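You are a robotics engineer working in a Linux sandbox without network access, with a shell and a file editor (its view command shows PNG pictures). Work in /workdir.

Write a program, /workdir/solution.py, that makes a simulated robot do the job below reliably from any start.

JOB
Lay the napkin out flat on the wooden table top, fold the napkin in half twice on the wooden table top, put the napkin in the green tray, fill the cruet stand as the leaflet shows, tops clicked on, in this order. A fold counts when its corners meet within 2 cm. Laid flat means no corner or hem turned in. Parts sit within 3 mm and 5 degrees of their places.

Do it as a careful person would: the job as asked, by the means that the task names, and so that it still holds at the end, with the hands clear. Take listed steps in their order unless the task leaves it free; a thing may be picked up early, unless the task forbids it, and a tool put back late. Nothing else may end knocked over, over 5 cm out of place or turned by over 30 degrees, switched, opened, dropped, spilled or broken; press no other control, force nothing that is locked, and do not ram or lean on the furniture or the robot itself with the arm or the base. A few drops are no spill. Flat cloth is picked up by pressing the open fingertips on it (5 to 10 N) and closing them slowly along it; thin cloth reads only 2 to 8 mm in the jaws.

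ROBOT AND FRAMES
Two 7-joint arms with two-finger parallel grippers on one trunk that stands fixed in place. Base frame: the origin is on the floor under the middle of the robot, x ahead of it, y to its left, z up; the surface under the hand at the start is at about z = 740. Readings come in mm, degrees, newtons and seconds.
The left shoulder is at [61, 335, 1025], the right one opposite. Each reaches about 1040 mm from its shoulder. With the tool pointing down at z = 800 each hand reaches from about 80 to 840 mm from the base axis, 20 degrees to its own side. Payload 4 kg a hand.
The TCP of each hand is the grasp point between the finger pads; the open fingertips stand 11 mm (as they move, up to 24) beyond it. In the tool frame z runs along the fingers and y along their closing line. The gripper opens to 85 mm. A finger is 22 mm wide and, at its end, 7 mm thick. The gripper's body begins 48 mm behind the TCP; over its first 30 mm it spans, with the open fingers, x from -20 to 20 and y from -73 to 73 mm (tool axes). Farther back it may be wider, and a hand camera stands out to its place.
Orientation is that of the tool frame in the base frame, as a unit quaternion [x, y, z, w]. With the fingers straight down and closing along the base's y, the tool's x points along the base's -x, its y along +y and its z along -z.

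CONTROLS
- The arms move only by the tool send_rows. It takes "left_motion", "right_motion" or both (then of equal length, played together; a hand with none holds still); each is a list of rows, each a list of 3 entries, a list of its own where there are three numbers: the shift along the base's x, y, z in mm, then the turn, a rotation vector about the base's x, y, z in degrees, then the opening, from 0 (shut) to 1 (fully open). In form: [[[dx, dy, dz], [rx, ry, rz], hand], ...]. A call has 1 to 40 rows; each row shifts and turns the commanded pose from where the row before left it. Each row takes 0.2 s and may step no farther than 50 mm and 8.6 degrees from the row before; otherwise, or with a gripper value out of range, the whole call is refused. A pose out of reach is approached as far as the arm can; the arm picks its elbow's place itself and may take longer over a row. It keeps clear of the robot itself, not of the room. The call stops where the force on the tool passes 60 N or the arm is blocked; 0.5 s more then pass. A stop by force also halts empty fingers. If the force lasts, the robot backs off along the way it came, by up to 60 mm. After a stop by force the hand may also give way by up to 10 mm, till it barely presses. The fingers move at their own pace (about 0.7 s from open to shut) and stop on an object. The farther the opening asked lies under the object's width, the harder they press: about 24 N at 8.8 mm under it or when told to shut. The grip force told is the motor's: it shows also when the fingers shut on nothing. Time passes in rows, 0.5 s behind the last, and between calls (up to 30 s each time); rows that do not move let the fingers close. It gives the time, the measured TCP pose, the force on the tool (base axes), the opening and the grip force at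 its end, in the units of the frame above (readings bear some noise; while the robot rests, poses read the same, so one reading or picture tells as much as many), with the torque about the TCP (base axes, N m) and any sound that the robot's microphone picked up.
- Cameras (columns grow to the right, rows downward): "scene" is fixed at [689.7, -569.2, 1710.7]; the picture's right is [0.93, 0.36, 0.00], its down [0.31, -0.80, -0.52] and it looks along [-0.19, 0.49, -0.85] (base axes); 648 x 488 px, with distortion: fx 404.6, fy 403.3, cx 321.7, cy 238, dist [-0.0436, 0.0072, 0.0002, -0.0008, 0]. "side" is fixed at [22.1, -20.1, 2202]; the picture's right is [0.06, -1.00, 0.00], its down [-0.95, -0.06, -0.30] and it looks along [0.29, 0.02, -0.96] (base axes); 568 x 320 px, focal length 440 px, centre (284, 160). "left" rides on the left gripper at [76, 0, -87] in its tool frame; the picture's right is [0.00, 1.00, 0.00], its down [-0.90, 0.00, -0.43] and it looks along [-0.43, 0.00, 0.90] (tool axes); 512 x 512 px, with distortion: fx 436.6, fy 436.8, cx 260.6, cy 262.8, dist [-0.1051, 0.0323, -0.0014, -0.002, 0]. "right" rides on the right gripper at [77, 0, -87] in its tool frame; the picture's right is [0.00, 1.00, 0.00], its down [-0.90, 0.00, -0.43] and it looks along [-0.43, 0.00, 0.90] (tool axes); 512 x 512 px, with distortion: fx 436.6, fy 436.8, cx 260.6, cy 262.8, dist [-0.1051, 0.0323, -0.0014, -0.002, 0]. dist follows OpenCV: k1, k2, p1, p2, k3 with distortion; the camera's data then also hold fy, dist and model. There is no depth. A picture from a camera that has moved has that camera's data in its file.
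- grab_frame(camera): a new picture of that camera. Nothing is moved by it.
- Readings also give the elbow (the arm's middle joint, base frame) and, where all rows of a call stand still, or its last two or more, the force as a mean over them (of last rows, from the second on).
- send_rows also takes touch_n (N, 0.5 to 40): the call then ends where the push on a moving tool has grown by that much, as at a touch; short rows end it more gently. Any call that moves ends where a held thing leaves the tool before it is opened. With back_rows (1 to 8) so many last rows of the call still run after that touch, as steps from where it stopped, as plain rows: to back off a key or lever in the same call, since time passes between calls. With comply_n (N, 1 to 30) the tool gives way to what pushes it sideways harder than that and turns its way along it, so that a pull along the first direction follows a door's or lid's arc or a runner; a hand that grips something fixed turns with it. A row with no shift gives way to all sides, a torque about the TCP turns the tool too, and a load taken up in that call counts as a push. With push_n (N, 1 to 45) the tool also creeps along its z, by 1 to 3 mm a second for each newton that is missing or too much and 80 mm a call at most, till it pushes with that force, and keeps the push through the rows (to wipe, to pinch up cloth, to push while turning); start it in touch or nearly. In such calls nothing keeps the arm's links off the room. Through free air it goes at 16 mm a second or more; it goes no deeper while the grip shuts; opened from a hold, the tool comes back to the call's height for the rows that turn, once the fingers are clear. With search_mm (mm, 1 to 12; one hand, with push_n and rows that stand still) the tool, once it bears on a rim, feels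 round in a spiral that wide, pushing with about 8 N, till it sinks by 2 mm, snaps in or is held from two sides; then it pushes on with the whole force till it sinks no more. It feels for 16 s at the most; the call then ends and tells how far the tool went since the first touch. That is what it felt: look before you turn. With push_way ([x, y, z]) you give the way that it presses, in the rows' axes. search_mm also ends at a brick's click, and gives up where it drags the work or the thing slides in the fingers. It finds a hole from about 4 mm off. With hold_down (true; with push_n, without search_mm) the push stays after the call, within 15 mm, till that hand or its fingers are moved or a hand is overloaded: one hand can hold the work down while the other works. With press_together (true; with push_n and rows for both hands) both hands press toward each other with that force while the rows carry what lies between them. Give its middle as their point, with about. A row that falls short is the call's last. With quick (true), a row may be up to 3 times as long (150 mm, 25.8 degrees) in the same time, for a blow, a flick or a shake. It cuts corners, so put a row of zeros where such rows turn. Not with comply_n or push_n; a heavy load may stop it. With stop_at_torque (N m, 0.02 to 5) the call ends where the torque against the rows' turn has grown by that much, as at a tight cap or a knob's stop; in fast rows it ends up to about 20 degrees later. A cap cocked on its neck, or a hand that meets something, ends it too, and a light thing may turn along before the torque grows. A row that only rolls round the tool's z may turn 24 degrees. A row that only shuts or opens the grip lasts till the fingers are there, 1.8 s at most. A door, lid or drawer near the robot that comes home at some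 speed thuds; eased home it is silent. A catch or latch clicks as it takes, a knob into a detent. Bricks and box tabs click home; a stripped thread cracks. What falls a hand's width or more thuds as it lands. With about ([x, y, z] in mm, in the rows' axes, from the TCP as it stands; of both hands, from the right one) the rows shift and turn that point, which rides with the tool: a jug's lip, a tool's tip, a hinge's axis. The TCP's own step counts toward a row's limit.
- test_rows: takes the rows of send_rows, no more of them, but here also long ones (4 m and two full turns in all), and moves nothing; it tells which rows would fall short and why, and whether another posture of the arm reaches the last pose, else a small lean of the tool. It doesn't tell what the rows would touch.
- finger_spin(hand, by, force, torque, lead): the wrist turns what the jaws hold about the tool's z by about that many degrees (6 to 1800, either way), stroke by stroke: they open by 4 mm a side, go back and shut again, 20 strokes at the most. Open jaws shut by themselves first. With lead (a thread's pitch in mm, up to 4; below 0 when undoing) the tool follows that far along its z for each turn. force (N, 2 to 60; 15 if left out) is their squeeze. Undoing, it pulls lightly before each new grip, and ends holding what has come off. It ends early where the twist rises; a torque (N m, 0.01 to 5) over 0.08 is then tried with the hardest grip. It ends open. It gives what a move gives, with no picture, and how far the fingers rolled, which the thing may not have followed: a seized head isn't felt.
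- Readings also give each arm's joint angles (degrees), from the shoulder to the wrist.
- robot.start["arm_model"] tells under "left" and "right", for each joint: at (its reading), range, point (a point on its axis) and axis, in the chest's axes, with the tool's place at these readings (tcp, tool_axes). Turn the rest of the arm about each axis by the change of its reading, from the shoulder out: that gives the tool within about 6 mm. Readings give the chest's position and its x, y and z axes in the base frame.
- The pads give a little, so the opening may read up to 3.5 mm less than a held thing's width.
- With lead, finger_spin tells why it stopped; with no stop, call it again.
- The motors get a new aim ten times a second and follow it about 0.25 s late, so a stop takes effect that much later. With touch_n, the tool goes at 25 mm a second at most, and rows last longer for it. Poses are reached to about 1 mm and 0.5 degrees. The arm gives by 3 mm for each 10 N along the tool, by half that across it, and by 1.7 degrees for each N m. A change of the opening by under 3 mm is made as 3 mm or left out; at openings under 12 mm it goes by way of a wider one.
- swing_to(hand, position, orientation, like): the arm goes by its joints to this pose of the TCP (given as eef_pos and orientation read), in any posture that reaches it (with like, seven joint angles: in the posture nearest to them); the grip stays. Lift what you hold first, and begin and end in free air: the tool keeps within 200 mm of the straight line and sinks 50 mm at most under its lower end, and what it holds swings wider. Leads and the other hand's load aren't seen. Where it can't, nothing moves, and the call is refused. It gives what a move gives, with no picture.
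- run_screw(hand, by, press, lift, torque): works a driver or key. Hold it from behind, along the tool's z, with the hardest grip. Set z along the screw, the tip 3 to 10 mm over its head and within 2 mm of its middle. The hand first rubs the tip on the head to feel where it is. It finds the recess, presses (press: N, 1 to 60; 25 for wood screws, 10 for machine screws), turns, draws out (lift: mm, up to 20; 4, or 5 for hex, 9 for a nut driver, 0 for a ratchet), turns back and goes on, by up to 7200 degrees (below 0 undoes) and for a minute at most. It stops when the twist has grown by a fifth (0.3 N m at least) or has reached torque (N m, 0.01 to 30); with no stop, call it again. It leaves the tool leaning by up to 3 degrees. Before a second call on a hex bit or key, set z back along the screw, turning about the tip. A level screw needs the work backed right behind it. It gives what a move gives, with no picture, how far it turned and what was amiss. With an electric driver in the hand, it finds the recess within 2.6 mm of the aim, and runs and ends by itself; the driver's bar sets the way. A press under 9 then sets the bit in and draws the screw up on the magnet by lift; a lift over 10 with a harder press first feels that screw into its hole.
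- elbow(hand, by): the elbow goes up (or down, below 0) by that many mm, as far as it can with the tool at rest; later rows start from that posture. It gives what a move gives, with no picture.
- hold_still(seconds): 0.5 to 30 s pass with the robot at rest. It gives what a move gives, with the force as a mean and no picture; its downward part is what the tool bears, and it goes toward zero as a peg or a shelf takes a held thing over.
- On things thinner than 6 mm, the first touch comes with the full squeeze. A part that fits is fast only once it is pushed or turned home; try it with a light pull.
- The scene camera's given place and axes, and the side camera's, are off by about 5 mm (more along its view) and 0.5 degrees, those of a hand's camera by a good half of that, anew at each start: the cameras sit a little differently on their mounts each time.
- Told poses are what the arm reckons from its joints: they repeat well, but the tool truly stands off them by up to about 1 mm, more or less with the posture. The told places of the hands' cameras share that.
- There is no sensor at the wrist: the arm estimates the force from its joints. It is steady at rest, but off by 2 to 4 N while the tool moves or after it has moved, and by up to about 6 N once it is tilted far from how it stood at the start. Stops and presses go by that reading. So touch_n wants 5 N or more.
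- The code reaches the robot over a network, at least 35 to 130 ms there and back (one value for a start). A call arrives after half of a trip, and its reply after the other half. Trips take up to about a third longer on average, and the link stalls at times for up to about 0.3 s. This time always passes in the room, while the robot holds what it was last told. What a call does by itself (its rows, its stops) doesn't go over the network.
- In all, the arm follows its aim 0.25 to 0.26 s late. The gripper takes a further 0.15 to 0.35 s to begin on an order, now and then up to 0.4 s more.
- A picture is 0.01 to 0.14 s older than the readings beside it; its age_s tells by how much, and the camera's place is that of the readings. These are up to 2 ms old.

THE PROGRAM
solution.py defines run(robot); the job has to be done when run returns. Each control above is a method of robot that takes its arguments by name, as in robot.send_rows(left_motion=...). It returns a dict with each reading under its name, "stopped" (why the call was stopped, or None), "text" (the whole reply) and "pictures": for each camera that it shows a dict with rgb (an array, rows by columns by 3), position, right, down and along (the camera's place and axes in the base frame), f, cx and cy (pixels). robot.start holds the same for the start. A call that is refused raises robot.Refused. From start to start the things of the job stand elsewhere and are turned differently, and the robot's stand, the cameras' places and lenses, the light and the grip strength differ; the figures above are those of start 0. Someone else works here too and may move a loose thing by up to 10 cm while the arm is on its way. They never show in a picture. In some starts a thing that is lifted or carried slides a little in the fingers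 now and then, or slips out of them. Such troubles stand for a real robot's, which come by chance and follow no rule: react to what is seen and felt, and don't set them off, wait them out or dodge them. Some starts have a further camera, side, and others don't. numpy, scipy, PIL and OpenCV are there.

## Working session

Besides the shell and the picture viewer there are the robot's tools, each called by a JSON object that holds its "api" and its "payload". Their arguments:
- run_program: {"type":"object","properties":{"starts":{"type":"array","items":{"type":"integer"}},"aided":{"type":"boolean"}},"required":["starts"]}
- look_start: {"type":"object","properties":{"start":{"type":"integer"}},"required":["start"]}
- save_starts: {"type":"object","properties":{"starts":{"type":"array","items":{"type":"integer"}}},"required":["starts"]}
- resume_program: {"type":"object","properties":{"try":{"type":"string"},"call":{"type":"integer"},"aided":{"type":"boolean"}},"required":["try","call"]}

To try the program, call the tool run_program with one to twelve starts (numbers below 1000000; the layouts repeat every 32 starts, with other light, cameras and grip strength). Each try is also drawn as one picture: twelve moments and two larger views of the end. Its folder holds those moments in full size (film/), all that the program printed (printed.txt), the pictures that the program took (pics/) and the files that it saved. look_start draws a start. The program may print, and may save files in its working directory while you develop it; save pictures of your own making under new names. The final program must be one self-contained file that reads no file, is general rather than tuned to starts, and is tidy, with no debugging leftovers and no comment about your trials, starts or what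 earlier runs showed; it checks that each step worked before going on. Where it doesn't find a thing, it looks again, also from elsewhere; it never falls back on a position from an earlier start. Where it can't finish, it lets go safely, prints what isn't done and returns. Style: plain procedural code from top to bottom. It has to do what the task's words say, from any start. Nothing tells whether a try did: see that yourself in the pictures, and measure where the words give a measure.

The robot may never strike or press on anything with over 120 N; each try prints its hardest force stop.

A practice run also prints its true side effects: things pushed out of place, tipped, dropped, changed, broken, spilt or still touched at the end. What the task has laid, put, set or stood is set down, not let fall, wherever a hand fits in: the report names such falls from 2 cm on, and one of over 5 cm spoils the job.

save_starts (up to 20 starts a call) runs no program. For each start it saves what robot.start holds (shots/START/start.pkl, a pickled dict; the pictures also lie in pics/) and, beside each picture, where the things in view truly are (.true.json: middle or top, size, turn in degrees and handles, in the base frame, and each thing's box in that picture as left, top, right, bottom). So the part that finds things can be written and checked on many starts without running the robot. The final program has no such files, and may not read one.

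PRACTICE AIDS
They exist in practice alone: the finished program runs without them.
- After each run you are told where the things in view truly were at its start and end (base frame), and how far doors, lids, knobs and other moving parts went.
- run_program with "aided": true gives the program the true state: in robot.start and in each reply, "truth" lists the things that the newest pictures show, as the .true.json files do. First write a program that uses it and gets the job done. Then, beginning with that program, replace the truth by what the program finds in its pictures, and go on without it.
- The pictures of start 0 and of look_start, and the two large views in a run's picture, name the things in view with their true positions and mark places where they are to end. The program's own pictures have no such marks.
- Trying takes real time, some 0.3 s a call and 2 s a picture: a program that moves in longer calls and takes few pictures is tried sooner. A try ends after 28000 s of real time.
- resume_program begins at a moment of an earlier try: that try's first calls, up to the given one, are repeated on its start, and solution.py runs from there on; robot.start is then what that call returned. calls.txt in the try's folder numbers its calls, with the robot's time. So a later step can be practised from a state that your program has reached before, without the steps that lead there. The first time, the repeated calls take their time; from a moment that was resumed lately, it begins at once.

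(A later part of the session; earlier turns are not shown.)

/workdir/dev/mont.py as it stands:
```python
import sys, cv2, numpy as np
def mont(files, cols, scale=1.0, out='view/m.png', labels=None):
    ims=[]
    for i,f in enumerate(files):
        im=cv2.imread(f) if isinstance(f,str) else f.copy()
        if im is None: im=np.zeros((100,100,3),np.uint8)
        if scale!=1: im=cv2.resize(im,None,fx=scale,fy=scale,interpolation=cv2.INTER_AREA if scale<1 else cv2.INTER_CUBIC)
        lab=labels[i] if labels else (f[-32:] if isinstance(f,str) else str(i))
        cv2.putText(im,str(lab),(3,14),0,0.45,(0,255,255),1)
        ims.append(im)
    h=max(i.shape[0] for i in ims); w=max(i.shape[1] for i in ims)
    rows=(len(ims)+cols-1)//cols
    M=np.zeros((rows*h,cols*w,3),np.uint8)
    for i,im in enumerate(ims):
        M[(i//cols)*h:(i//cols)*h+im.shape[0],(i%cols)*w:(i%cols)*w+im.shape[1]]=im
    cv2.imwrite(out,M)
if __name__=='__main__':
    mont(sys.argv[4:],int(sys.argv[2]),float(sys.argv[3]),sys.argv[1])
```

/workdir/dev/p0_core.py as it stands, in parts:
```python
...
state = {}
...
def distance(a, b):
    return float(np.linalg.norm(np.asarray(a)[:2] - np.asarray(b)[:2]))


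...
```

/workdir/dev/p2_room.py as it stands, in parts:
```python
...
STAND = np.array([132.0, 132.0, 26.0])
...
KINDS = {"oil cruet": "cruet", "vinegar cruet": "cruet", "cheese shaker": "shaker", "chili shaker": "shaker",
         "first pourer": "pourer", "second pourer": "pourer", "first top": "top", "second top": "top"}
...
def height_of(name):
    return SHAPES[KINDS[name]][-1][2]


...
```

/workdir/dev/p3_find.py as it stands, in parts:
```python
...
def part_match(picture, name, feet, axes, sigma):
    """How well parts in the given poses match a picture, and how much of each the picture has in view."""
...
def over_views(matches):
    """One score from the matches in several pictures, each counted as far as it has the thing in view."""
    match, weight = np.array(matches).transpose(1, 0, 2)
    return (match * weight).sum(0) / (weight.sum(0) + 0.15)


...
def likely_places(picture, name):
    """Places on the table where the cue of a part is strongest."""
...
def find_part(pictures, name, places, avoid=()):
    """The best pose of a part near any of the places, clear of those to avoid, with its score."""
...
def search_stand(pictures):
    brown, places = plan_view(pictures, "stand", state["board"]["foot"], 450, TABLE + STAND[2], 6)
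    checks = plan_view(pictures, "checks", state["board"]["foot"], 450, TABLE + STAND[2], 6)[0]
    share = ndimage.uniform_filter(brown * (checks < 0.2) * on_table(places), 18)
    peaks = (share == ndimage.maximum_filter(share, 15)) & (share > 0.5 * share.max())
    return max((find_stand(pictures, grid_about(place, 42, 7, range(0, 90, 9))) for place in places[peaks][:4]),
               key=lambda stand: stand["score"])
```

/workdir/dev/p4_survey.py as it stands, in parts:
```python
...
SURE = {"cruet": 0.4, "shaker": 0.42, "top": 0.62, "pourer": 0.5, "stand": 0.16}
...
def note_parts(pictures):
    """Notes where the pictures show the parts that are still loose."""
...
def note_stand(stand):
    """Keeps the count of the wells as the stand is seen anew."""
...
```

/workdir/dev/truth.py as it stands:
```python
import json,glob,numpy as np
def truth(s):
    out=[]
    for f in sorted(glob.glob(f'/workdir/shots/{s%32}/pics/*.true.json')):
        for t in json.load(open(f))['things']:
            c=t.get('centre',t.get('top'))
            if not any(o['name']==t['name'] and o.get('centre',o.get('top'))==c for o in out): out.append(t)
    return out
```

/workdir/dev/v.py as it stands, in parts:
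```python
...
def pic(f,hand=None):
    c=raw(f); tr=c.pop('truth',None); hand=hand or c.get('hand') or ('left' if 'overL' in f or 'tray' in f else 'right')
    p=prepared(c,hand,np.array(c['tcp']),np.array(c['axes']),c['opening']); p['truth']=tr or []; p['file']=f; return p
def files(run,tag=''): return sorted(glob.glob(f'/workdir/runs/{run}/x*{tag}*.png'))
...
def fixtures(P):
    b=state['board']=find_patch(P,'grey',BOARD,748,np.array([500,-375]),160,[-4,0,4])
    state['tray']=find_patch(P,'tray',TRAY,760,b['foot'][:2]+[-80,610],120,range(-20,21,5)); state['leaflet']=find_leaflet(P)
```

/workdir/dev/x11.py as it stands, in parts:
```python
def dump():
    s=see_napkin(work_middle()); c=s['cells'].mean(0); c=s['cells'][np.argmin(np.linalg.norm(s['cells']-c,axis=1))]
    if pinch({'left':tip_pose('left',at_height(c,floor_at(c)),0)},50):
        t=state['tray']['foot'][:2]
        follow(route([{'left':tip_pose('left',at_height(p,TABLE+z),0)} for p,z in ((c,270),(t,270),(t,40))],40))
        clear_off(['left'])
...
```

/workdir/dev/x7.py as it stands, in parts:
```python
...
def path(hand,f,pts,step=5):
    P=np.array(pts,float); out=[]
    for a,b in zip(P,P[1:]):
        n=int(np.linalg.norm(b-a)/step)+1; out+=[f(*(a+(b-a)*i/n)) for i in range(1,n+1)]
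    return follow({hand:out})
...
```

```bash
cd /workdir; cat dev/p0_core.py; cat dev/x12.py; cat dev/p6_cloth.py
```

```text
import cv2
import numpy as np
from scipy import ndimage, optimize
from scipy.spatial.transform import Rotation

# All lengths are in mm and all angles in degrees, in the base frame.
HANDS = ("left", "right")
SHOULDER = {"left": np.array([61.0, 335.0, 1025.0]), "right": np.array([61.0, -335.0, 1025.0])}
UP = np.array([0.0, 0.0, 1.0])
FULL_OPENING = 85.0
CAMERA_IN_TOOL = np.array([76.5, 0.0, -87.0])
CAMERA_PITCH = 25.4
UPPER_ARM, FOREARM, TOOL_LENGTH = 420.8, 314.3, 310.0
ARM_REACH = (258.0, 716.0)

# What the program knows: the robot, its last reply, the grips asked for and all that was seen.
state = {}


class Unfinished(Exception):
    """A step of the job could not be done."""


class Lost(Exception):
    """The hand missed a thing, or no longer has it."""


# ---------------------------------------------------------------- geometry

def unit(vector):
    vector = np.asarray(vector, float)
    return vector / max(np.linalg.norm(vector), 1e-9)


def heading(vector):
    return np.degrees(np.arctan2(vector[1], vector[0]))


def direction(angle):
    return np.array([np.cos(np.radians(angle)), np.sin(np.radians(angle))])


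def wrap(angle, period=360.0):
    return (angle + period / 2) % period - period / 2


def at_height(xy, z):
    return np.array([xy[0], xy[1], z], float)


def distance(a, b):
    return float(np.linalg.norm(np.asarray(a)[:2] - np.asarray(b)[:2]))


def turn(rotation_vector):
    return Rotation.from_rotvec(rotation_vector, degrees=True).as_matrix()


def turn_between(first, second):
    return Rotation.from_matrix(second @ first.T).as_rotvec(degrees=True)


def tool_axes(yaw, lean=(0.0, 0.0)):
    """Fingers down with the camera on the side `yaw`, then tipped so that they point along `lean`."""
    return turn([lean[1], -lean[0], 0.0]) @ turn([0.0, 0.0, yaw]) @ np.diag([1.0, -1.0, -1.0])


def yaw_and_lean(axes):
    lean = unit(axes[:2, 2]) * np.degrees(np.arccos(np.clip(-axes[2, 2], -1, 1)))
    return heading(turn([-lean[1], lean[0], 0.0]) @ axes[:, 0]), lean


def bearing(hand, point):
    """The yaw at which the wrist is in the middle of its range."""
    return heading(np.asarray(point)[:2] - SHOULDER[hand][:2])


def arm_shape(hand, point, axes):
    """The wrist's distance from the shoulder, and how far the upper arm leans out with the elbow at its highest."""
    wrist = point - TOOL_LENGTH * axes[:, 2] - SHOULDER[hand]
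    reach = np.linalg.norm(wrist)
    spread = np.arccos(min((UPPER_ARM ** 2 + reach ** 2 - FOREARM ** 2) / (2 * UPPER_ARM * reach), 1.0))
    return reach, np.degrees(np.arccos(wrist[2] / reach) - spread)


def wrist_in_range(hand, point, axes, slack=0.0):
    """The upper arm has to stay leaning out: upright, it lets the shoulder wind round to its end stop."""
    reach, leaning = arm_shape(hand, point, axes)
    return ARM_REACH[0] - slack < reach < ARM_REACH[1] + slack and leaning > 10 - slack / 2


def comfortable(hand, point, axes):
    """Whether a pose lies well within the range of the arm and of its wrist's turn and bend."""
    wrist, leaning = point - TOOL_LENGTH * axes[:, 2] - SHOULDER[hand], direction(arm_shape(hand, point, axes)[1])
    forearm = unit(wrist - UPPER_ARM * at_height(unit(wrist[:2]) * leaning[1], leaning[0]))
    return (wrist_in_range(hand, point, axes) and abs(wrap(yaw_and_lean(axes)[0] - bearing(hand, point))) <= 135
            and forearm @ axes[:, 2] > direction(108)[0])


def eased(hand, point, axes):
    """The pose with the fingers leaning as much farther out or in as the arm's reach asks."""
    outward = direction(bearing(hand, point))
    for angle in sorted(range(-45, 60, 3), key=abs):
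        leaning = turn([outward[1] * angle, -outward[0] * angle, 0.0]) @ axes
        if wrist_in_range(hand, point, leaning):
            return point, leaning
    return point, axes


# ---------------------------------------------------------------- motion

def reading(hand, name):
    return np.array(state["reply"][f"{hand}_{name}"], float)


def position(hand):
    return reading(hand, "eef_pos")


def orientation(hand):
    return Rotation.from_quat(reading(hand, "orientation")).as_matrix()


def opening(hand):
    return float(reading(hand, "opening"))


def wound_yaw(hand):
    """The hand's yaw, with the full turn that its wrist stands in."""
    model = state["robot"].start["arm_model"][hand]
    sense = -np.sign(np.dot(model["axis"][6], model["tool_axes"][2]))
    rough = sense * reading(hand, "joint angles")[[4, 6]].sum() + bearing(hand, position(hand))
    return rough + wrap(yaw_and_lean(orientation(hand))[0] - rough)


def posture(hand, point, axes):
    """A pose as six numbers that can be blended without passing the wrist's end stop."""
    yaw, lean = yaw_and_lean(axes)
    return np.r_[point, bearing(hand, point) + wrap(yaw - bearing(hand, point)), lean]


def route(stops, speed=45.0, origin=None):
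    """Poses along straight lines through stops {hand: (point, axes)}, from an origin or from where the hands are."""
    here = {hand: posture(hand, *origin[hand]) if origin else
            np.r_[position(hand), wound_yaw(hand), yaw_and_lean(orientation(hand))[1]] for hand in stops[0]}
    paths = {hand: [] for hand in here}
    turn_rate = min(8.0, speed / 3 + 1)
    for stop in stops:
        steps = {hand: posture(hand, *pose) - here[hand] for hand, pose in stop.items()}
        count = int(max(max(np.linalg.norm(step[:3]) / speed, np.linalg.norm(step[3:]) / turn_rate)
                        for step in steps.values())) + 1
        for hand, step in steps.items():
            values = here[hand] + np.outer(np.arange(1, count + 1) / count, step)
            paths[hand] += [(value[:3], tool_axes(value[3], value[4:])) for value in values]
            here[hand] = values[-1]
    return paths


def path_to(goals, speed=45.0):
    return route([goals], speed)


def rows_along(paths):
    motions = {}
    for hand, path in paths.items():
        poses = [(position(hand), orientation(hand))] + list(path)
        motions[f"{hand}_motion"] = [
            [(b[0] - a[0]).tolist(), turn_between(a[1], b[1]).tolist(), state["grip"][hand] / FULL_OPENING]
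            for a, b in zip(poses, poses[1:])]
    return motions


def send(motions, **options):
    """Plays rows of any number; returns why they were stopped, or None."""
    for first in range(0, len(next(iter(motions.values()))), 40):
        part = {name: rows[first:first + 40] for name, rows in motions.items()}
        state["reply"] = state["robot"].send_rows(**part, **options)
        state["clicks"] += any(line.startswith("heard") and "snap" in line for line in state["reply"]["text"].splitlines())
        if state["reply"]["stopped"]:
            break
    return state["reply"]["stopped"]


def follow(paths, **options):
    return send(rows_along(paths), **options)


def move(hand, point, axes=None, speed=45.0, **options):
    axes = orientation(hand) if axes is None else axes
    return follow(path_to({hand: (np.asarray(point, float), axes)}, speed), **options)


def shift(hands, step, speed=45.0, **options):
    return follow(path_to({hand: (position(hand) + step, orientation(hand)) for hand in hands}, speed), **options)


def stands_at(hand, point, axes):
    return np.linalg.norm(position(hand) - point) < 4 and np.linalg.norm(turn_between(orientation(hand), axes)) < 3


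def raise_elbow(hand, droop=45.0):
    """Brings the elbow back up where it has sunk to one side."""
    highest = SHOULDER[hand][2] + UPPER_ARM * np.cos(np.radians(arm_shape(hand, position(hand), orientation(hand))[1]))
    if highest - reading(hand, "elbow")[2] > droop:
        state["reply"] = state["robot"].elbow(hand=hand, by=float(highest - reading(hand, "elbow")[2]))


def in_reach(paths):
    sparse = {hand: path[::-(len(path) // 40 + 1)][::-1] for hand, path in paths.items()}
    motions = rows_along(sparse)
    return "fall short" not in state["robot"].test_rows(**motions)["text"]


def set_grip(hands, widths, **options):
    """Takes the fingers through the given openings while the hands stand still."""
    still = [0.0, 0.0, 0.0]
    rows = [[still, still, float(width) / FULL_OPENING] for width in widths]
    state["grip"].update({hand: float(widths[-1]) for hand in hands})
    return send({f"{hand}_motion": rows for hand in hands}, **options)


def fingertip_reach(width):
    """How far the fingertips stand beyond the TCP at an opening."""
    return float(np.interp(width, [0, 20, 35, 50, 65, 75, 85], [24.4, 24.2, 23.3, 21.5, 18.5, 15.4, 11.0]))


# ---------------------------------------------------------------- cameras

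def project(picture, points):
    """Pixel places of points."""
    offset = np.asarray(points, float) - picture["position"]
    depth = np.maximum(offset @ picture["along"], 1.0)
    x = np.clip(offset @ picture["right"] / depth, -1.2, 1.2)
    y = np.clip(offset @ picture["down"] / depth, -1.2, 1.2)
    k1, k2, p1, p2, k3 = picture.get("dist", np.zeros(5))
    r = x * x + y * y
    scale = 1 + r * (k1 + r * (k2 + r * k3))
    return np.stack([picture["cx"] + picture["f"] * (x * scale + 2 * p1 * x * y + p2 * (r + 2 * x * x)),
                     picture["cy"] + picture.get("fy", picture["f"]) * (y * scale + p1 * (r + 2 * y * y) + 2 * p2 * x * y)], -1)


def sight_lines(picture, pixels):
    """Unit vectors from the camera through pixels."""
    matrix = np.array([[picture["f"], 0, picture["cx"]], [0, picture.get("fy", picture["f"]), picture["cy"]], [0, 0, 1]])
    flat = cv2.undistortPoints(np.asarray(pixels, float).reshape(-1, 1, 2), matrix,
                               np.asarray(picture.get("dist", np.zeros(5)), float)).reshape(-1, 2)
    lines = np.outer(flat[:, 0], picture["right"]) + np.outer(flat[:, 1], picture["down"]) + picture["along"]
    return lines / np.linalg.norm(lines, axis=1, keepdims=True)


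def on_level(picture, pixels, z):
    """Where the sight lines through pixels meet the level z."""
    lines = sight_lines(picture, pixels)
    return picture["position"] + lines * ((z - picture["position"][2]) / lines[:, 2:])


def looking_down(camera_point, yaw=0.0, lean=(0.0, 0.0)):
    """The hand's pose that puts its camera at a point, looking down but for `lean`."""
    axes = turn([lean[1], -lean[0], 0.0]) @ tool_axes(yaw, direction(yaw) * CAMERA_PITCH)
    return camera_point - axes @ CAMERA_IN_TOOL, axes
def run(robot):
    xinit(robot); napkin_traces(); globals().update(MOST_FOLDS=2)
    f=choose_holds
    def capped(*a):
        if state['reply']['clock']>CAP: raise Unfinished('time cap')
        return f(*a)
    globals()['choose_holds']=capped
    h=fold_first
    def first(*a):
        if state['reply']['clock']>CAP+30: raise Unfinished('time cap')
        return h(*a)
    globals()['fold_first']=first
    after('take_loose_corners',lambda:peek('taken',('right',)))
    sg=set_grip
    def grip(hands,widths,**o):
        if list(widths)==[40,25,13,13]: peek('straddle',('right',))
        return sg(hands,widths,**o)
    globals()['set_grip']=grip
    if guarded(first_look) and guarded(clear_work_area): guarded(do_napkin)
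CAP=370


# ---------------------------------------------------------------- seeing the napkin

# The napkin's side, its stripes and the narrower stripe along each hem.
NAPKIN, STRIPE, HEM_STRIPE = 312.0, 14.65, 9.5


def napkin_shape(pictures, middle, z=TABLE + 1):
    """The napkin as seen from straight above: its outline, anticlockwise, and its cells of one mm. None if not in view."""
    red, places = plan_view(pictures, "red", middle, 360, z, 1)
    free = on_table(places)
    red = (free & (red > 0.5)).astype(np.uint8)
    checks = cv2.morphologyEx(red, cv2.MORPH_CLOSE, disc(31))
    cloth, pale = (plan_view(pictures, name, middle, 360, z, 1)[0] for name in ("cloth", "paleness"))
    cloth = (cloth > 0.5) & (pale > 0.7 * np.median(np.r_[pale[red > 0], 0]))
    rim = cv2.dilate(red, disc(31)) & cloth & (board_distance(places[..., :2]) > 1)
    rim[rim > 0] = room_at(places[rim > 0], ["tray"]) > 3
    count, labels, sizes, _ = cv2.connectedComponentsWithStats(cv2.morphologyEx(checks | rim, cv2.MORPH_OPEN, disc(5)))
    if count < 2 or sizes[1:, cv2.CC_STAT_AREA].max() < 5000:
        return None
    mask = ndimage.binary_fill_holes(labels == 1 + np.argmax(sizes[1:, cv2.CC_STAT_AREA]))
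    border = max(cv2.findContours(mask.astype(np.uint8), cv2.RETR_EXTERNAL, cv2.CHAIN_APPROX_NONE)[0], key=len)[:, 0]
    line = ndimage.gaussian_filter1d(places[border[:, 1], border[:, 0], :2], 1.5, axis=0, mode="wrap")
    if cv2.contourArea(line.astype(np.float32), oriented=True) < 0:
        line = line[::-1]
    return {"outline": line, "cells": places[mask][:, :2], "z": z}


def add_relief(shape, second):
    """Notes how high the napkin stands everywhere: at that level its checks agree between its picture and a second one."""
    levels, likeness = np.arange(-8.0, 56.0), []
    for z in levels:
        views = [plan_view([picture], "light", shape["cells"].mean(0), 250, TABLE + z, 2) for picture in (shape["picture"], second)]
        one, other = (view - blurred(view, 2.4) for view, _ in views)
        likeness.append(blurred(one * other, 2.4) / np.sqrt((blurred(one ** 2, 2.4) + 2e-4) * (blurred(other ** 2, 2.4) + 2e-4)))
    shape["relief"] = np.where(np.max(likeness, 0) > 0.55, levels[np.argmax(likeness, 0)], 20).astype(np.float32)
    shape["origin"] = shape["cells"].mean(0) - 250
    shape["relief"] -= min(bulge(shape, shape["cells"][::5], 5), 5)
    for picture in (shape["picture"], second):
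        seen = sample(picture["clear"], project(picture, views[0][1] - UP * levels[-1]))
        shape["relief"][ndimage.minimum_filter(seen, 17) < 0.5] = 3


def bulge(shape, points, percent=85):
    """How high the napkin stands at the highest of some points. A single layer lies flat; a fold stands up as a roll."""
    return float(np.percentile(sample(shape["relief"], (points - shape["origin"])[:, ::-1] / 2), percent))


def check_likeness(redness, stripes):
    """How like each row of samples is to each of the check patterns; these are told as stripe numbers along both threads."""
    patterns = np.array([0.0, 0.4, 1.0])[(np.floor(stripes) % 2).sum(-1).astype(int)]
    redness, patterns = (layer - layer.mean(1, keepdims=True) for layer in (redness, patterns))
    return redness @ patterns.T / np.outer(np.linalg.norm(redness, axis=1) + 0.1, np.linalg.norm(patterns, axis=1))


def hem_match(picture, point, along, inward):
    """How well the napkin's edge has the stripes of a hem about a point. Along a fold they run askew or begin elsewhere."""
    patch = np.mgrid[-18:19:3, 2:23:2.5].reshape(2, -1).T
    places = point + (patch + np.array([[0, -2], [0, 0], [0, 2]])[:, None]) @ np.array([along, inward])
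    redness = sample(softened(picture, "redness", 0.5), project(picture, np.insert(places, 2, TABLE + 1, axis=-1)))
    return check_likeness(redness, (patch - [0, HEM_STRIPE]) / STRIPE + np.mgrid[0:2:0.2, 0:2].reshape(2, -1).T[:, None]).max()


def about_corners(picture, name, sigma, values, points, z):
    """A cue at points that are told along the two hems of corners (x, y, heading of the first hem)."""
    places = np.insert(values[:, None, :2], 2, z, axis=-1) + points @ turn(np.outer(values[:, 2], -UP))[:, :2]
    return sample(softened(picture, name, sigma / 2), project(picture, places))


def checks_match(picture, values, sigma, z):
    """How well the checks inside corners match, for each colouring of the stripes at their two hems."""
    patch = np.mgrid[2:39:3, 2:39:3].reshape(2, -1).T
    stripes = (patch - HEM_STRIPE) / STRIPE + 1 + np.array([(0, 0), (0, 1), (1, 0), (1, 1)])[:, None]
    return check_likeness(about_corners(picture, "redness", sigma, values, patch, z), stripes)


def corner_match(picture, values, sigma):
    """How well corners match that have cloth inside their hems and none outside."""
    steps = np.arange(2.0, 39.0, 3.0)
    hems = [np.vstack([np.c_[steps, 0 * steps + side], np.c_[0 * steps + side, steps]]) for side in (2.0, -2.0)]
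    inside, outside = (about_corners(picture, "cloth", sigma, values, points, TABLE + 2) for points in hems)
    return checks_match(picture, values, sigma, TABLE + 2) * np.maximum((inside - outside).mean(1, keepdims=True), 0)


def corner_near(picture, point, yaw, reach):
    """The best match for a corner of the napkin near a point: its place, its two hems, their colours and its score."""
    guesses = grid_about(point, reach, 3, yaw + np.arange(-20, 21, 5))
    values, score = best_fit(lambda values, sigma: corner_match(picture, values, sigma).max(1), guesses, [1.5, 1.5, 3])
    second_is_red, first_is_red = divmod(int(corner_match(picture, values[None], 1.0).argmax()), 2)
    return {"point": values[:2], "hems": direction(values[2] + np.array([0, 90])).T, "red": (first_is_red, second_is_red), "score": score}


def true_corners(shape):
    """The corners of the outline, each with how well it has the stripes of the napkin's own corners."""
    line = shape["outline"]
    ahead, behind = (np.roll(line, step, axis=0) - line for step in (-22, 22))
    angle = (heading(behind.T) - heading(ahead.T)) % 360
    sharpest = np.nonzero((angle == ndimage.minimum_filter1d(angle, 31, mode="wrap")) & (angle < 135))[0]
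    return [corner_near(shape["picture"], line[index], heading(ahead[index]) + angle[index] / 2 - 45, 6) for index in sharpest]


def as_rectangle(shape):
    """Straight lines through the outline's four sides: their corners, anticlockwise from the near right, their lengths and its worst stray."""
    line = shape["outline"]
    corners = cv2.boxPoints(cv2.minAreaRect(line.astype(np.float32))).astype(float)
    corners = corners[np.argsort(heading((corners - corners.mean(0)).T))]
    for _ in range(3):
        sides = []
        for first, second in zip(corners, np.roll(corners, -1, axis=0)):
            along = unit(second - first)
            share, off = (line - first) @ along / distance(first, second), (line - first) @ [-along[1], along[0]]
            near = line[(share > 0.08) & (share < 0.92) & (np.abs(off) < 40)]
            vx, vy, x, y = cv2.fitLine(np.vstack([near, first, second]).astype(np.float32), cv2.DIST_HUBER, 2, 0.01, 0.01)[:, 0]
            sides.append([vy, -vx, vy * x - vx * y])
        corners = np.array([np.linalg.lstsq(pair[:, :2], pair[:, 2], rcond=None)[0]
                            for pair in np.stack([np.roll(sides, 1, axis=0), sides], 1)])
    stray = max(abs(cv2.pointPolygonTest(corners.astype(np.float32), point.tolist(), True)) for point in line[::3])
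    gaps = np.linalg.norm(line[:, None] - corners, axis=2).min(0)
    return corners, np.linalg.norm(np.roll(corners, -1, axis=0) - corners, axis=1), max(stray, gaps.max() - 3)


def open_share(shape):
    return len(shape["cells"]) / NAPKIN ** 2


def free_tips(shape):
    """For each corner of the spread napkin, its tip if that is pointed and lies flat on the table, or else None."""
    corners, line, tips = as_rectangle(shape)[0], shape["outline"], []
    for corner in corners:
        outward = unit(corner - corners.mean(0))
        index = np.argmax(line @ outward)
        ahead, behind = (unit(line[(index + step) % len(line)] - line[index]) for step in (15, -15))
        height = bulge(shape, line[index] - outward * 9 + np.mgrid[-4:5:2, -4:5:2].reshape(2, -1).T, 50)
        tips.append(line[index] if ahead @ behind > direction(122)[0] and height < 9 else None)
    return tips


def nothing_turned_in(shape, deepest_dent):
    """Whether the spread napkin shows its own corners and hems. Opposite hems differ in colour; one turned in shows the wrong one."""
    rough = as_rectangle(shape)[0]
    corners = [corner_near(shape["picture"], point, heading(after - point), 9) for point, after in zip(rough, np.roll(rough, -1, axis=0))]
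    points, reds = (np.array([corner[key] for corner in corners]) for key in ("point", "red"))
    colours_fit = all(reds[:, 0] == np.roll(reds[:, 1], -1)) and all(reds[:, 0] != np.roll(reds[:, 0], 2))
    dent = max(cv2.pointPolygonTest(points.astype(np.float32), point.tolist(), True) for point in shape["outline"][::3])
    shortest = np.linalg.norm(points - np.roll(points, 1, axis=0), axis=1).min()
    return colours_fit and min(corner["score"] for corner in corners) > 0.22 and dent < deepest_dent and shortest > NAPKIN - 16


def hem_middle(picture, first, second):
    """The napkin's own middle on the side from one corner to the next: the nearest place where its stripes change."""
    along, middle = unit(second - first), (first + second) / 2
    offsets, depths = np.arange(-2 * STRIPE, 2 * STRIPE, 0.5), np.arange(3, 3 + 2 * STRIPE)
    places = at_height(middle, TABLE + 1) + offsets[:, None, None] * at_height(along, 0) + depths[:, None] * np.cross(UP, at_height(along, 0))
    profile = sample(softened(picture, "redness", 0.5), project(picture, places)).mean(1)
    reddest = np.angle((profile - profile.mean()) @ np.exp(1j * np.pi * offsets / STRIPE)) * STRIPE / np.pi
    return middle + along * wrap(reddest + STRIPE / 2, STRIPE)


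def corner_gap(shape, red, loose):
    """How far apart the corners of the twice folded napkin lie. The top one is found by its checks, the others by where they jut out."""
    corners, sides, stray = as_rectangle(shape)
    corner, yaw = corners[loose], heading(corners[loose - 2] - corners[loose]) - 45
    hems = direction(yaw + np.array([0, 90])).T
    middle, line = corner + np.array([9, 9]) @ hems, (shape["outline"] - corner) @ hems.T
    if stray > 18 or np.abs(sides - NAPKIN / 2 - 4).max() > 20:
        return np.inf

    def score(values, sigma):
        too_far = np.abs((values[:, :2] - middle) @ hems.T).max(1) > STRIPE
        return checks_match(shape["picture"], values, sigma, shape["z"] + 5)[:, red[0] + 2 * red[1]] - too_far

    top, match = best_fit(score, grid_about(middle, 18, 3, yaw + np.arange(-15, 16, 5)), [1.5, 1.5, 3])
    along, across = hems @ (top[:2] - corner) - line[np.linalg.norm(line, axis=1) < 45].min(0)
    too_long, too_wide = np.ptp(line[line[:, 1] < 45, 0]) - NAPKIN / 2, np.ptp(line[line[:, 0] < 45, 1]) - NAPKIN / 2
    return float(np.hypot(max(along, too_long), max(across, too_wide))) if match > 0.75 else np.inf
```

```bash
cd /workdir; cat > dev/t42.py <<'EOF'
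import sys; sys.path.insert(0,'/workdir/dev')
from v import *
# what the first survey knew, against truth
for run in sys.argv[1:]:
    state.clear(); state.update(cameras={},placed=[],random=np.random.default_rng(0))
    P=[pic(f) for f in files(run,'first_look')]; fixtures(P)
    S=[]
    for f in files(run,''):
        if 'first_look' in f: continue
        if 'survey' in f: S.append(pic(f))
        else: break
    P+=S
    st=search_stand(P)
    if st['score']>SURE['stand']: note_stand(st)
    note_parts(P)
    T={}
    for p in P:
        for t in p['truth']: T[(t['name'],tuple(np.round(t['centre'][:2],-1)))]=t
    out=[]
    for (n,_),t in T.items():
        ks=[k for k in KINDS if k==n or (n=='pourer' and KINDS[k]=='pourer') or (n=='shaker top' and KINDS[k]=='top')]
        if not ks: continue
        d=min([distance(state[k]['foot']+state[k]['axis']*height_of(k)/2,t['centre']) for k in ks if k in state]+[999])
        if d>10: out.append(f"{n} {np.round(t['centre'])} tilt {t['tilt']} d{d:.0f}")
    print(run,len(P),'stand %.2f'%st['score'],{k[:3]+k.split()[1][0]:round(float(state[k]['score']),2) for k in KINDS if k in state},out,flush=True)
EOF
time python3 dev/t42.py 083_start587 083_start595
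```

```text
Traceback (most recent call last):
  File "/workdir/dev/t42.py", line 18, in <module>
    for t in p['truth']: T[(t['name'],tuple(np.round(t['centre'][:2],-1)))]=t
                                                     ~^^^^^^^^^^
KeyError: 'centre'

real	0m4.734s
user	0m4.466s
sys	0m0.472s
```

```bash
cd /workdir; sed -i "s/for t in p\['truth'\]: T/for t in p['truth']:\n            if 'centre' in t: T/" dev/t42.py; time python3 dev/t42.py 083_start587 083_start595
```

```text
083_start587 4 stand 0.49 {'oilc': 0.57, 'ches': 0.54, 'chis': 0.77, 'firp': 0.64, 'secp': 0.6, 'firt': 1.04, 'sect': 0.93} ['vinegar cruet [ 556. -484.  794.] tilt 0 d999']
083_start595 4 stand 0.49 {'oilc': 0.58, 'vinc': 0.58, 'ches': 0.49, 'chis': 0.49, 'firp': 0.61} ['pourer [ 320. -346.  761.] tilt 90 d146', 'shaker top [ 507. -310.  756.] tilt 0 d999', 'shaker top [ 660. -368.  753.] tilt 13 d999']
real	0m8.215s
user	0m7.936s
sys	0m0.633s
```

```bash
cd /workdir; python3 dev/mont.py view/a.png 2 1.3 runs/083_start595/x002*.png runs/083_start595/x003*.png runs/083_start587/x002*.png runs/083_start587/x003*.png; cat dev/p1_look.py
```

```text
# ---------------------------------------------------------------- pictures

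# Tints are the logs of red over green and of green over blue; colours are ranges of tint, less the wood's.
WOOD_TINT = np.array([0.38, 0.47])
COLOURS = {"oil cruet": ((-9, -0.5), (0.0, 9)), "vinegar cruet": ((-0.15, 9), (-9, -0.6)),
           "cheese shaker": ((-0.25, 0.3), (0.6, 9)), "chili shaker": ((0.55, 9), (-0.5, 0.3)),
           "grey": ((-0.55, -0.12), (-0.6, -0.15)), "tray": ((-9, -0.38), (-0.55, -0.05)),
           "stand": ((-0.17, 0.15), (-0.45, -0.13)), "red": ((0.22, 9), (-0.7, -0.05)), "cloth": ((-0.42, 9), (-0.8, -0.15))}


def blurred(layer, sigma):
    return cv2.GaussianBlur(layer, (0, 0), sigma)


def disc(size):
    return cv2.getStructuringElement(cv2.MORPH_ELLIPSE, (int(size) | 1, int(size) | 1))


def edge_field(logs):
    """Edges as vectors at twice their angle, of a length that levels off at one."""
    across, down = (cv2.Sobel(logs, cv2.CV_32F, *order, scale=1 / 8) for order in ((1, 0), (0, 1)))
    field = np.dstack([(down ** 2 - across ** 2).mean(2), (-2 * across * down).mean(2)])
    length = np.linalg.norm(field, axis=2, keepdims=True) + 1e-9
    return field / np.sqrt(length) / (np.sqrt(length) + 0.05)


def finger_mask(picture, point, axes, width):
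    mask = np.zeros(picture["rgb"].shape[:2], np.uint8)
    for side in (1, -1):
        corners = [(x, side * (width / 2 + y), fingertip_reach(width) - back)
                   for half, ys, back in ((13, (-2, 10), -2), (14, (-2, 22), 36), (20, (-8, 40), 60))
                   for x in (half, -half) for y in ys]
        outline = cv2.convexHull(project(picture, point + np.array(corners) @ axes.T).astype(np.int32))
        cv2.fillConvexPoly(mask, outline, 1)
    return mask > 0


def prepared(picture, hand, point, axes, width):
    """Adds to a picture its colours as told from the table's wood, its edges and its dark spots."""
    picture = {key: np.array(value, float) if isinstance(value, list) else value for key, value in picture.items()}
    logs = np.log(blurred(picture["rgb"].astype(np.float32), 0.8) + 6)
    tint = logs[..., :2] - logs[..., 1:]
    picture.update(light=logs.mean(2), edges=edge_field(logs))
    if hand not in state["cameras"]:
        wood = np.linalg.norm(tint - WOOD_TINT, axis=2) < 0.3
        state["cameras"][hand] = {"wood": np.median(tint[wood], axis=0), "shift": mount_shift(picture, point, axes, width)}
    picture["position"] = picture["position"] + axes @ state["cameras"][hand]["shift"]
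    picture["tint"] = tint - state["cameras"][hand]["wood"]
    picture["clear"] = (~finger_mask(picture, point, axes, width)).astype(np.float32)
    return picture


def look(hand):
    picture = state["robot"].grab_frame(camera=hand)["pictures"][hand]
    return prepared(picture, hand, position(hand), orientation(hand), opening(hand))


def sample(layer, pixels):
    """A layer's values at pixel places; zero outside the picture."""
    flat = pixels.reshape(-1, 2).astype(np.float32)
    rows = np.resize(flat, (len(flat) // 1024 + 1, 1024, 2))
    values = cv2.remap(layer, rows, None, cv2.INTER_LINEAR)
    return values.reshape(-1, *layer.shape[2:])[:len(flat)].reshape(*pixels.shape[:-1], *layer.shape[2:])


def edge_match(picture, points, tangents, sigma):
    """How well the picture has edges that run along the tangents at the points."""
    pixels = project(picture, points)
    run = project(picture, points + tangents) - pixels
    angle = 2 * np.arctan2(run[..., 1], run[..., 0])
    field = sample(softened(picture, "edges", sigma), pixels)
    return field[..., 0] * np.cos(angle) + field[..., 1] * np.sin(angle)


def step_up(values, level, width):
    return np.clip((values - level) / width + 0.5, 0, 1)


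def cue(picture, name):
    """How much each pixel shows a colour, a small hole or something black, from 0 to 1."""
    light = picture["light"]
    per_mm = picture["f"] / (picture["position"][2] - TABLE)
    if name == "checks":
        return cv2.morphologyEx(cue(picture, "red"), cv2.MORPH_CLOSE, np.ones((int(26 * per_mm) | 1,) * 2))
    if name == "redness":
        return step_up(picture["tint"][..., 0], 0.1, 0.8)
    if name == "paleness":
        return -picture["tint"][..., 1]
    if name == "hole":
        xx, yy, xy = (cv2.Sobel(blurred(light, per_mm), cv2.CV_32F, *order, scale=0.25) for order in ((2, 0), (0, 2), (1, 1)))
        return step_up(((xx + yy) / 2 - np.hypot((xx - yy) / 2, xy)) * (per_mm ** 2 + 1), 0.08, 0.12)
    if name == "black":
        around = cv2.morphologyEx(light, cv2.MORPH_CLOSE, np.ones((int(45 * per_mm) | 1,) * 2))
        return step_up(around - light, 0.6, 1.0) * step_up(-np.abs(picture["tint"][..., 0] + 0.3), -0.2, 0.15)
    bounds = [step_up(picture["tint"][..., index], low, 0.14) * step_up(-picture["tint"][..., index], -high, 0.14)
              for index, (low, high) in enumerate(COLOURS[name])]
    return bounds[0] * bounds[1]


def softened(picture, name, sigma):
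    if (name, sigma) not in picture:
        layer = picture[name] if name in picture else cue(picture, name)
        picture[name, sigma] = blurred(layer, sigma)
    return picture[name, sigma]


def best_fit(score, guesses, spread):
    """The values, from the guesses on, that score best, and their score. The pictures sharpen as it goes."""
    random, values, spread = np.random.default_rng(0), np.array(guesses, float), np.array(spread, float)
    for sigma in (2.0, 2.0, 2.0, 1.0, 1.0, 1.0, 1.0, 1.0, 1.0):
        marks = score(values, sigma)
        best = values[np.argsort(-marks)[:12]]
        values = np.vstack([best, np.repeat(best, 14, axis=0) + random.normal(size=(14 * len(best), len(spread))) * spread])
        spread = spread * 0.66
    return best[0], float(marks.max())


def mount_shift(picture, point, axes, width):
    """How far the camera sits from its told place, in the tool frame, judged by where it sees the fingertips."""
    tip, half = fingertip_reach(width), width / 2
    marks = [((x, half, tip), (0, -0.7, 0.7)) for x in np.linspace(-9, 6, 8)]
    marks += [((-11, half, tip - back), (-0.7, -0.7, 0)) for back in np.linspace(4, 24, 8)]
    marks += [((8, half + y, tip), (0.7, 0, 0.7)) for y in np.linspace(2, 5, 8)]
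    points, outward = np.concatenate([marks, np.array(marks) * [1, -1, 1]]).transpose(1, 0, 2)

    def score(shifts, sigma):
        inside, outside = (sample(softened(picture, "light", sigma),
                                  project(picture, point + (points + side * sigma * outward - shifts[:, None]) @ axes.T))
                           for side in (-0.4, 0.4))
        return np.tanh(np.exp(outside - inside) / 3 - 1 / 3).mean(1)

    return best_fit(score, np.mgrid[-8:9:2, -8:9:2, -8:9:4].reshape(3, -1).T, [1.5, 1.5, 2.0])[0]
```

View /workdir/view/a.png

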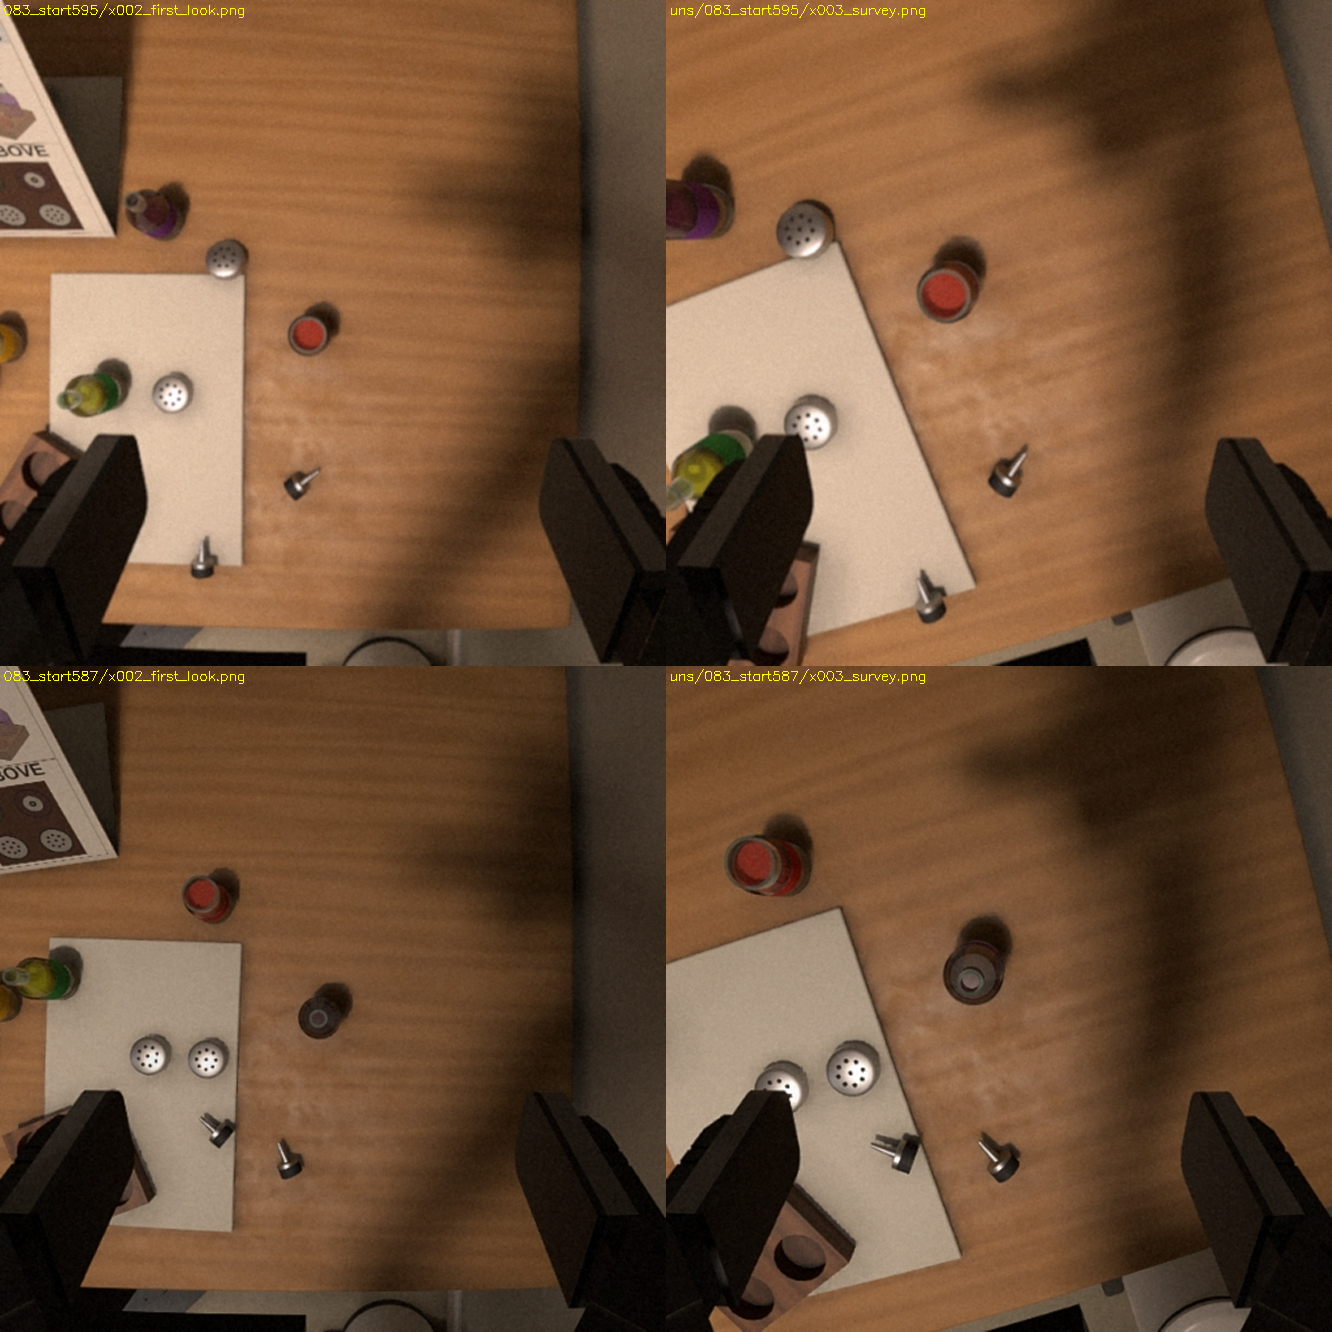

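```bash
cd /workdir; cat > dev/t43.py <<'EOF'
import sys; sys.path.insert(0,'/workdir/dev')
from v import *
run=sys.argv[1]
state.clear(); state.update(cameras={},placed=[],random=np.random.default_rng(0))
P=[pic(f) for f in files(run,'first_look')]; fixtures(P)
P+=[pic(f) for f in files(run,'survey')[:2]]
st=search_stand(P); note_stand(st); print(state['cameras'],state['board'],st)
for name in sys.argv[2:]:
    places=[pl for p in P for pl in likely_places(p,name)]
    print(name,np.round(places).tolist())
    for part in find_part(P,name,places):
        print('  ',part['foot'],round(part['score'],2),[tuple(np.round(np.ravel(part_match(p,name,part['foot'][None],part['axis'][None],1.0)),2).tolist()) for p in P])
    for p in P:
        for part in find_part([p],name,likely_places(p,name))[:3]: print('     single',p['file'][-19:],part['foot'],round(part['score'],2))
EOF
python3 dev/t43.py 083_start595 "first top" "first pourer"
```

```text
{'left': {'wood': array([0.3, 0.4], dtype=float32), 'shift': array([ 2.4, -1.6, -2.6])}, 'right': {'wood': array([0.4, 0.4], dtype=float32), 'shift': array([-0.8, -0.9,  3.1])}} {'foot': array([ 478.5, -278.1,  740. ]), 'yaw': np.float64(-0.7243422794931654), 'score': 0.6857957727594848} {'foot': array([ 372.3, -174.1,  748. ]), 'yaw': np.float64(57.33159418877507), 'score': 0.4873897162336369}
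first top [[923.0, -260.0], [779.0, -256.0], [258.0, 263.0], [472.0, 448.0], [411.0, -456.0], [309.0, -356.0], [510.0, -311.0], [664.0, -373.0], [728.0, -268.0], [506.0, -192.0], [588.0, -493.0], [720.0, -322.0], [661.0, -374.0], [307.0, -359.0], [409.0, -458.0], [509.0, -322.0], [506.0, -312.0], [661.0, -370.0], [395.0, -170.0], [336.0, -133.0], [305.0, -336.0]]
   [ 659.3 -372.9  744.7] 0.58 [(0.0, 0.0), (0.51, 1.0), (0.88, 1.0), (0.44, 0.9)]
   [ 507.3 -311.   748. ] 0.55 [(0.0, 0.0), (0.39, 1.0), (0.28, 0.12), (0.82, 1.0)]
   [ 507.3 -311.   748. ] 0.55 [(0.0, 0.0), (0.39, 1.0), (0.27, 0.12), (0.83, 1.0)]
   [ 350.5 -127.5  745. ] 0.45 [(0.03, 0.0), (-0.05, 0.0), (0.02, 0.0), (0.51, 1.0)]
     single x001_first_look.png [ 931.  -250.9  740. ] 0.19
     single x001_first_look.png [271.4 274.  740. ] 0.19
     single x001_first_look.png [ 777.3 -240.1  740. ] 0.15
     single x002_first_look.png [ 510.7 -313.4  748. ] 0.77
     single x002_first_look.png [ 661.8 -372.6  744.4] 0.64
     single x002_first_look.png [ 585.3 -478.8  740. ] 0.36
     single 595/x003_survey.png [ 658.8 -373.5  744.7] 0.82
     single 595/x003_survey.png [ 508.3 -314.5  748. ] 0.4
     single 595/x003_survey.png [ 312.3 -359.7  747.4] 0.27
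     single 595/x004_survey.png [ 658.2 -370.1  744.8] 0.79
     single 595/x004_survey.png [ 507.  -310.6  748. ] 0.74
     single 595/x004_survey.png [ 413.5 -166.2  752.2] 0.47
first pourer [[531.0, -237.0], [489.0, -261.0], [505.0, -260.0], [940.0, 183.0], [928.0, -266.0], [943.0, -241.0], [839.0, -263.0], [556.0, -149.0], [536.0, -247.0], [513.0, -225.0], [519.0, -200.0], [502.0, -189.0], [317.0, -354.0], [403.0, -449.0], [527.0, -324.0], [674.0, -377.0], [540.0, -242.0], [322.0, -353.0], [400.0, -448.0], [297.0, -345.0], [525.0, -326.0], [672.0, -366.0], [389.0, -266.0], [639.0, -376.0], [535.0, -240.0], [506.0, -329.0], [526.0, -321.0], [505.0, -266.0], [504.0, -229.0], [318.0, -342.0], [400.0, -253.0], [482.0, -266.0]]
   [ 400.6 -446.9  761.7] 0.61 [(0.0, 0.0), (0.63, 1.0), (0.68, 1.0), (-0.01, 0.0)]
   [ 301.3 -347.9  761. ] 0.45 [(0.0, 0.0), (0.46, 1.0), (0.52, 1.0), (0.43, 1.0)]
   [ 301.3 -347.8  761. ] 0.45 [(0.0, 0.0), (0.46, 1.0), (0.52, 1.0), (0.44, 1.0)]
   [ 542.1 -246.1  765.2] 0.39 [(0.19, 0.39), (0.36, 1.0), (0.14, 0.02), (0.55, 1.0)]
     single x001_first_look.png [ 538.7 -236.5  761. ] 0.48
     single x001_first_look.png [932.4 191.3 754.8] 0.42
     single x001_first_look.png [ 931.1 -240.6  757.7] 0.35
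     single x002_first_look.png [ 400.4 -447.   759.5] 0.57
     single x002_first_look.png [ 547.6 -247.8  765.6] 0.53
     single x002_first_look.png [ 303.2 -348.6  761. ] 0.48
     single 595/x003_survey.png [ 400.3 -447.1  762.7] 0.63
     single 595/x003_survey.png [ 301.4 -348.6  761. ] 0.5
     single 595/x003_survey.png [ 301.3 -348.6  761. ] 0.5
     single 595/x004_survey.png [ 541.1 -246.1  763.9] 0.51
     single 595/x004_survey.png [ 299.6 -344.2  761. ] 0.5
     single 595/x004_survey.png [ 409.5 -251.3  761. ] 0.38
```

```bash
cd /workdir; cat > dev/t44.py <<'EOF'
import sys,os,pickle; sys.path.insert(0,'/workdir/dev')
from v import *
from multiprocessing import Pool
cv2.setNumThreads(1)
def one(run):
  try:
    state.clear(); state.update(cameras={},placed=[],random=np.random.default_rng(0))
    P=[pic(f) for f in files(run,'first_look')]; fixtures(P)
    P+=[pic(f) for f in files(run,'survey')[:2]]
    st=search_stand(P)
    if st['score']>SURE['stand']: note_stand(st)
    T=[t for p in P for t in p['truth'] if 'centre' in t]; out=[]
    for name in ["oil cruet","vinegar cruet","cheese shaker","chili shaker","first pourer","first top"]:
        tn={'pourer':'pourer','top':'shaker top'}.get(KINDS[name],name)
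        places=[pl for p in P for pl in likely_places(p,name)]
        avoid=[(state["stand"]["foot"], STAND[0] / 2)] if "stand" in state and KINDS[name] in ("top", "pourer") else []
        seen=[]
        for part in find_part(P,name,places,avoid):
            c=part['foot']+part['axis']*height_of(name)/2
            if any(distance(c,s)<16 for s in seen): continue
            seen.append(c)
            off=np.mgrid[-4:5:2,-4:5:2,:1].reshape(3,-1).T
            M=[part_match(p,name,part['foot']+off,np.tile(part['axis'],(len(off),1)),1.0) for p in P]
            len_=over_views([(m.max(keepdims=True),w.mean(keepdims=True)) for m,w in M])[0]
            d=min([distance(c,t['centre']) for t in T if t['name']==tn]+[999])
            out.append((run,name,part['score'],float(len_),d,c))
    return out
  except Exception as e: return []
R=[os.path.basename(r) for r in sorted(glob.glob('/workdir/runs/0[6-8]*_start*')) if glob.glob(r+'/x004_survey.png') and glob.glob(r+'/x002_first_look.png')]
by={}
for r in R: by.setdefault(int(r.split('start')[1])%32,[]).append(r)
R=[r for k in by for r in by[k][-3:]]
print(len(R),sorted(by))
with Pool(2) as p: O=[x for o in p.map(one,R) for x in o]
pickle.dump(O,open('/tmp/t44.pkl','wb'))
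for kind in ('cruet','shaker','pourer','top'):
    A=[o for o in O if KINDS[o[1]]==kind]; t=[o for o in A if o[4]<12]; f=[o for o in A if o[4]>=12 and o[2]>0]
    print(kind,len(t),'of',2*len(R))
    for i in (2,3):
        print('  true low',np.round(sorted(o[i] for o in t)[:14],2).tolist(),'\n  false high',np.round(sorted(o[i] for o in f)[::-1][:14],2).tolist())
EOF
time python3 dev/t44.py
```

```text
56 [0, 1, 2, 3, 4, 5, 6, 7, 8, 9, 11, 12, 13, 14, 15, 16, 17, 18, 19, 20, 21, 22, 23, 24, 26, 27, 31]
cruet 107 of 112
  true low [0.4, 0.41, 0.42, 0.43, 0.44, 0.47, 0.47, 0.5, 0.5, 0.5, 0.5, 0.51, 0.51, 0.51] 
  false high [0.56, 0.41, 0.37, 0.29, 0.29, 0.28, 0.27, 0.27, 0.26, 0.26, 0.26, 0.26, 0.25, 0.25]
  true low [0.42, 0.44, 0.45, 0.5, 0.5, 0.51, 0.51, 0.52, 0.53, 0.53, 0.54, 0.54, 0.54, 0.54] 
  false high [0.71, 0.41, 0.37, 0.33, 0.32, 0.29, 0.29, 0.29, 0.27, 0.27, 0.26, 0.26, 0.26, 0.25]
shaker 107 of 112
  true low [0.45, 0.46, 0.47, 0.47, 0.48, 0.48, 0.48, 0.48, 0.49, 0.49, 0.49, 0.49, 0.5, 0.5] 
  false high [0.47, 0.45, 0.44, 0.43, 0.42, 0.42, 0.41, 0.4, 0.39, 0.39, 0.39, 0.39, 0.38, 0.38]
  true low [0.45, 0.46, 0.47, 0.47, 0.48, 0.48, 0.48, 0.49, 0.5, 0.51, 0.51, 0.51, 0.51, 0.51] 
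  false high [0.47, 0.47, 0.45, 0.45, 0.45, 0.45, 0.45, 0.43, 0.42, 0.41, 0.41, 0.41, 0.41, 0.4]
pourer 109 of 112
  true low [0.45, 0.48, 0.49, 0.5, 0.52, 0.53, 0.54, 0.54, 0.55, 0.55, 0.55, 0.56, 0.57, 0.57] 
  false high [0.6, 0.55, 0.48, 0.45, 0.45, 0.45, 0.44, 0.44, 0.44, 0.44, 0.43, 0.43, 0.42, 0.42]
  true low [0.49, 0.5, 0.5, 0.51, 0.52, 0.53, 0.55, 0.55, 0.56, 0.56, 0.56, 0.56, 0.57, 0.57] 
  false high [0.61, 0.55, 0.51, 0.51, 0.48, 0.48, 0.48, 0.47, 0.47, 0.47, 0.46, 0.46, 0.46, 0.46]
top 112 of 112
  true low [0.55, 0.58, 0.62, 0.66, 0.69, 0.7, 0.7, 0.71, 0.72, 0.72, 0.75, 0.75, 0.75, 0.76] 
  false high [0.56, 0.47, 0.46, 0.43, 0.42, 0.42, 0.41, 0.41, 0.41, 0.4, 0.4, 0.4, 0.4, 0.4]
  true low [0.63, 0.7, 0.74, 0.76, 0.76, 0.77, 0.77, 0.78, 0.79, 0.79, 0.8, 0.81, 0.81, 0.82] 
  false high [0.6, 0.56, 0.51, 0.5, 0.47, 0.47, 0.47, 0.46, 0.46, 0.45, 0.45, 0.45, 0.44, 0.44]
real	2m11.187s
user	3m56.640s
sys	0m17.283s
```

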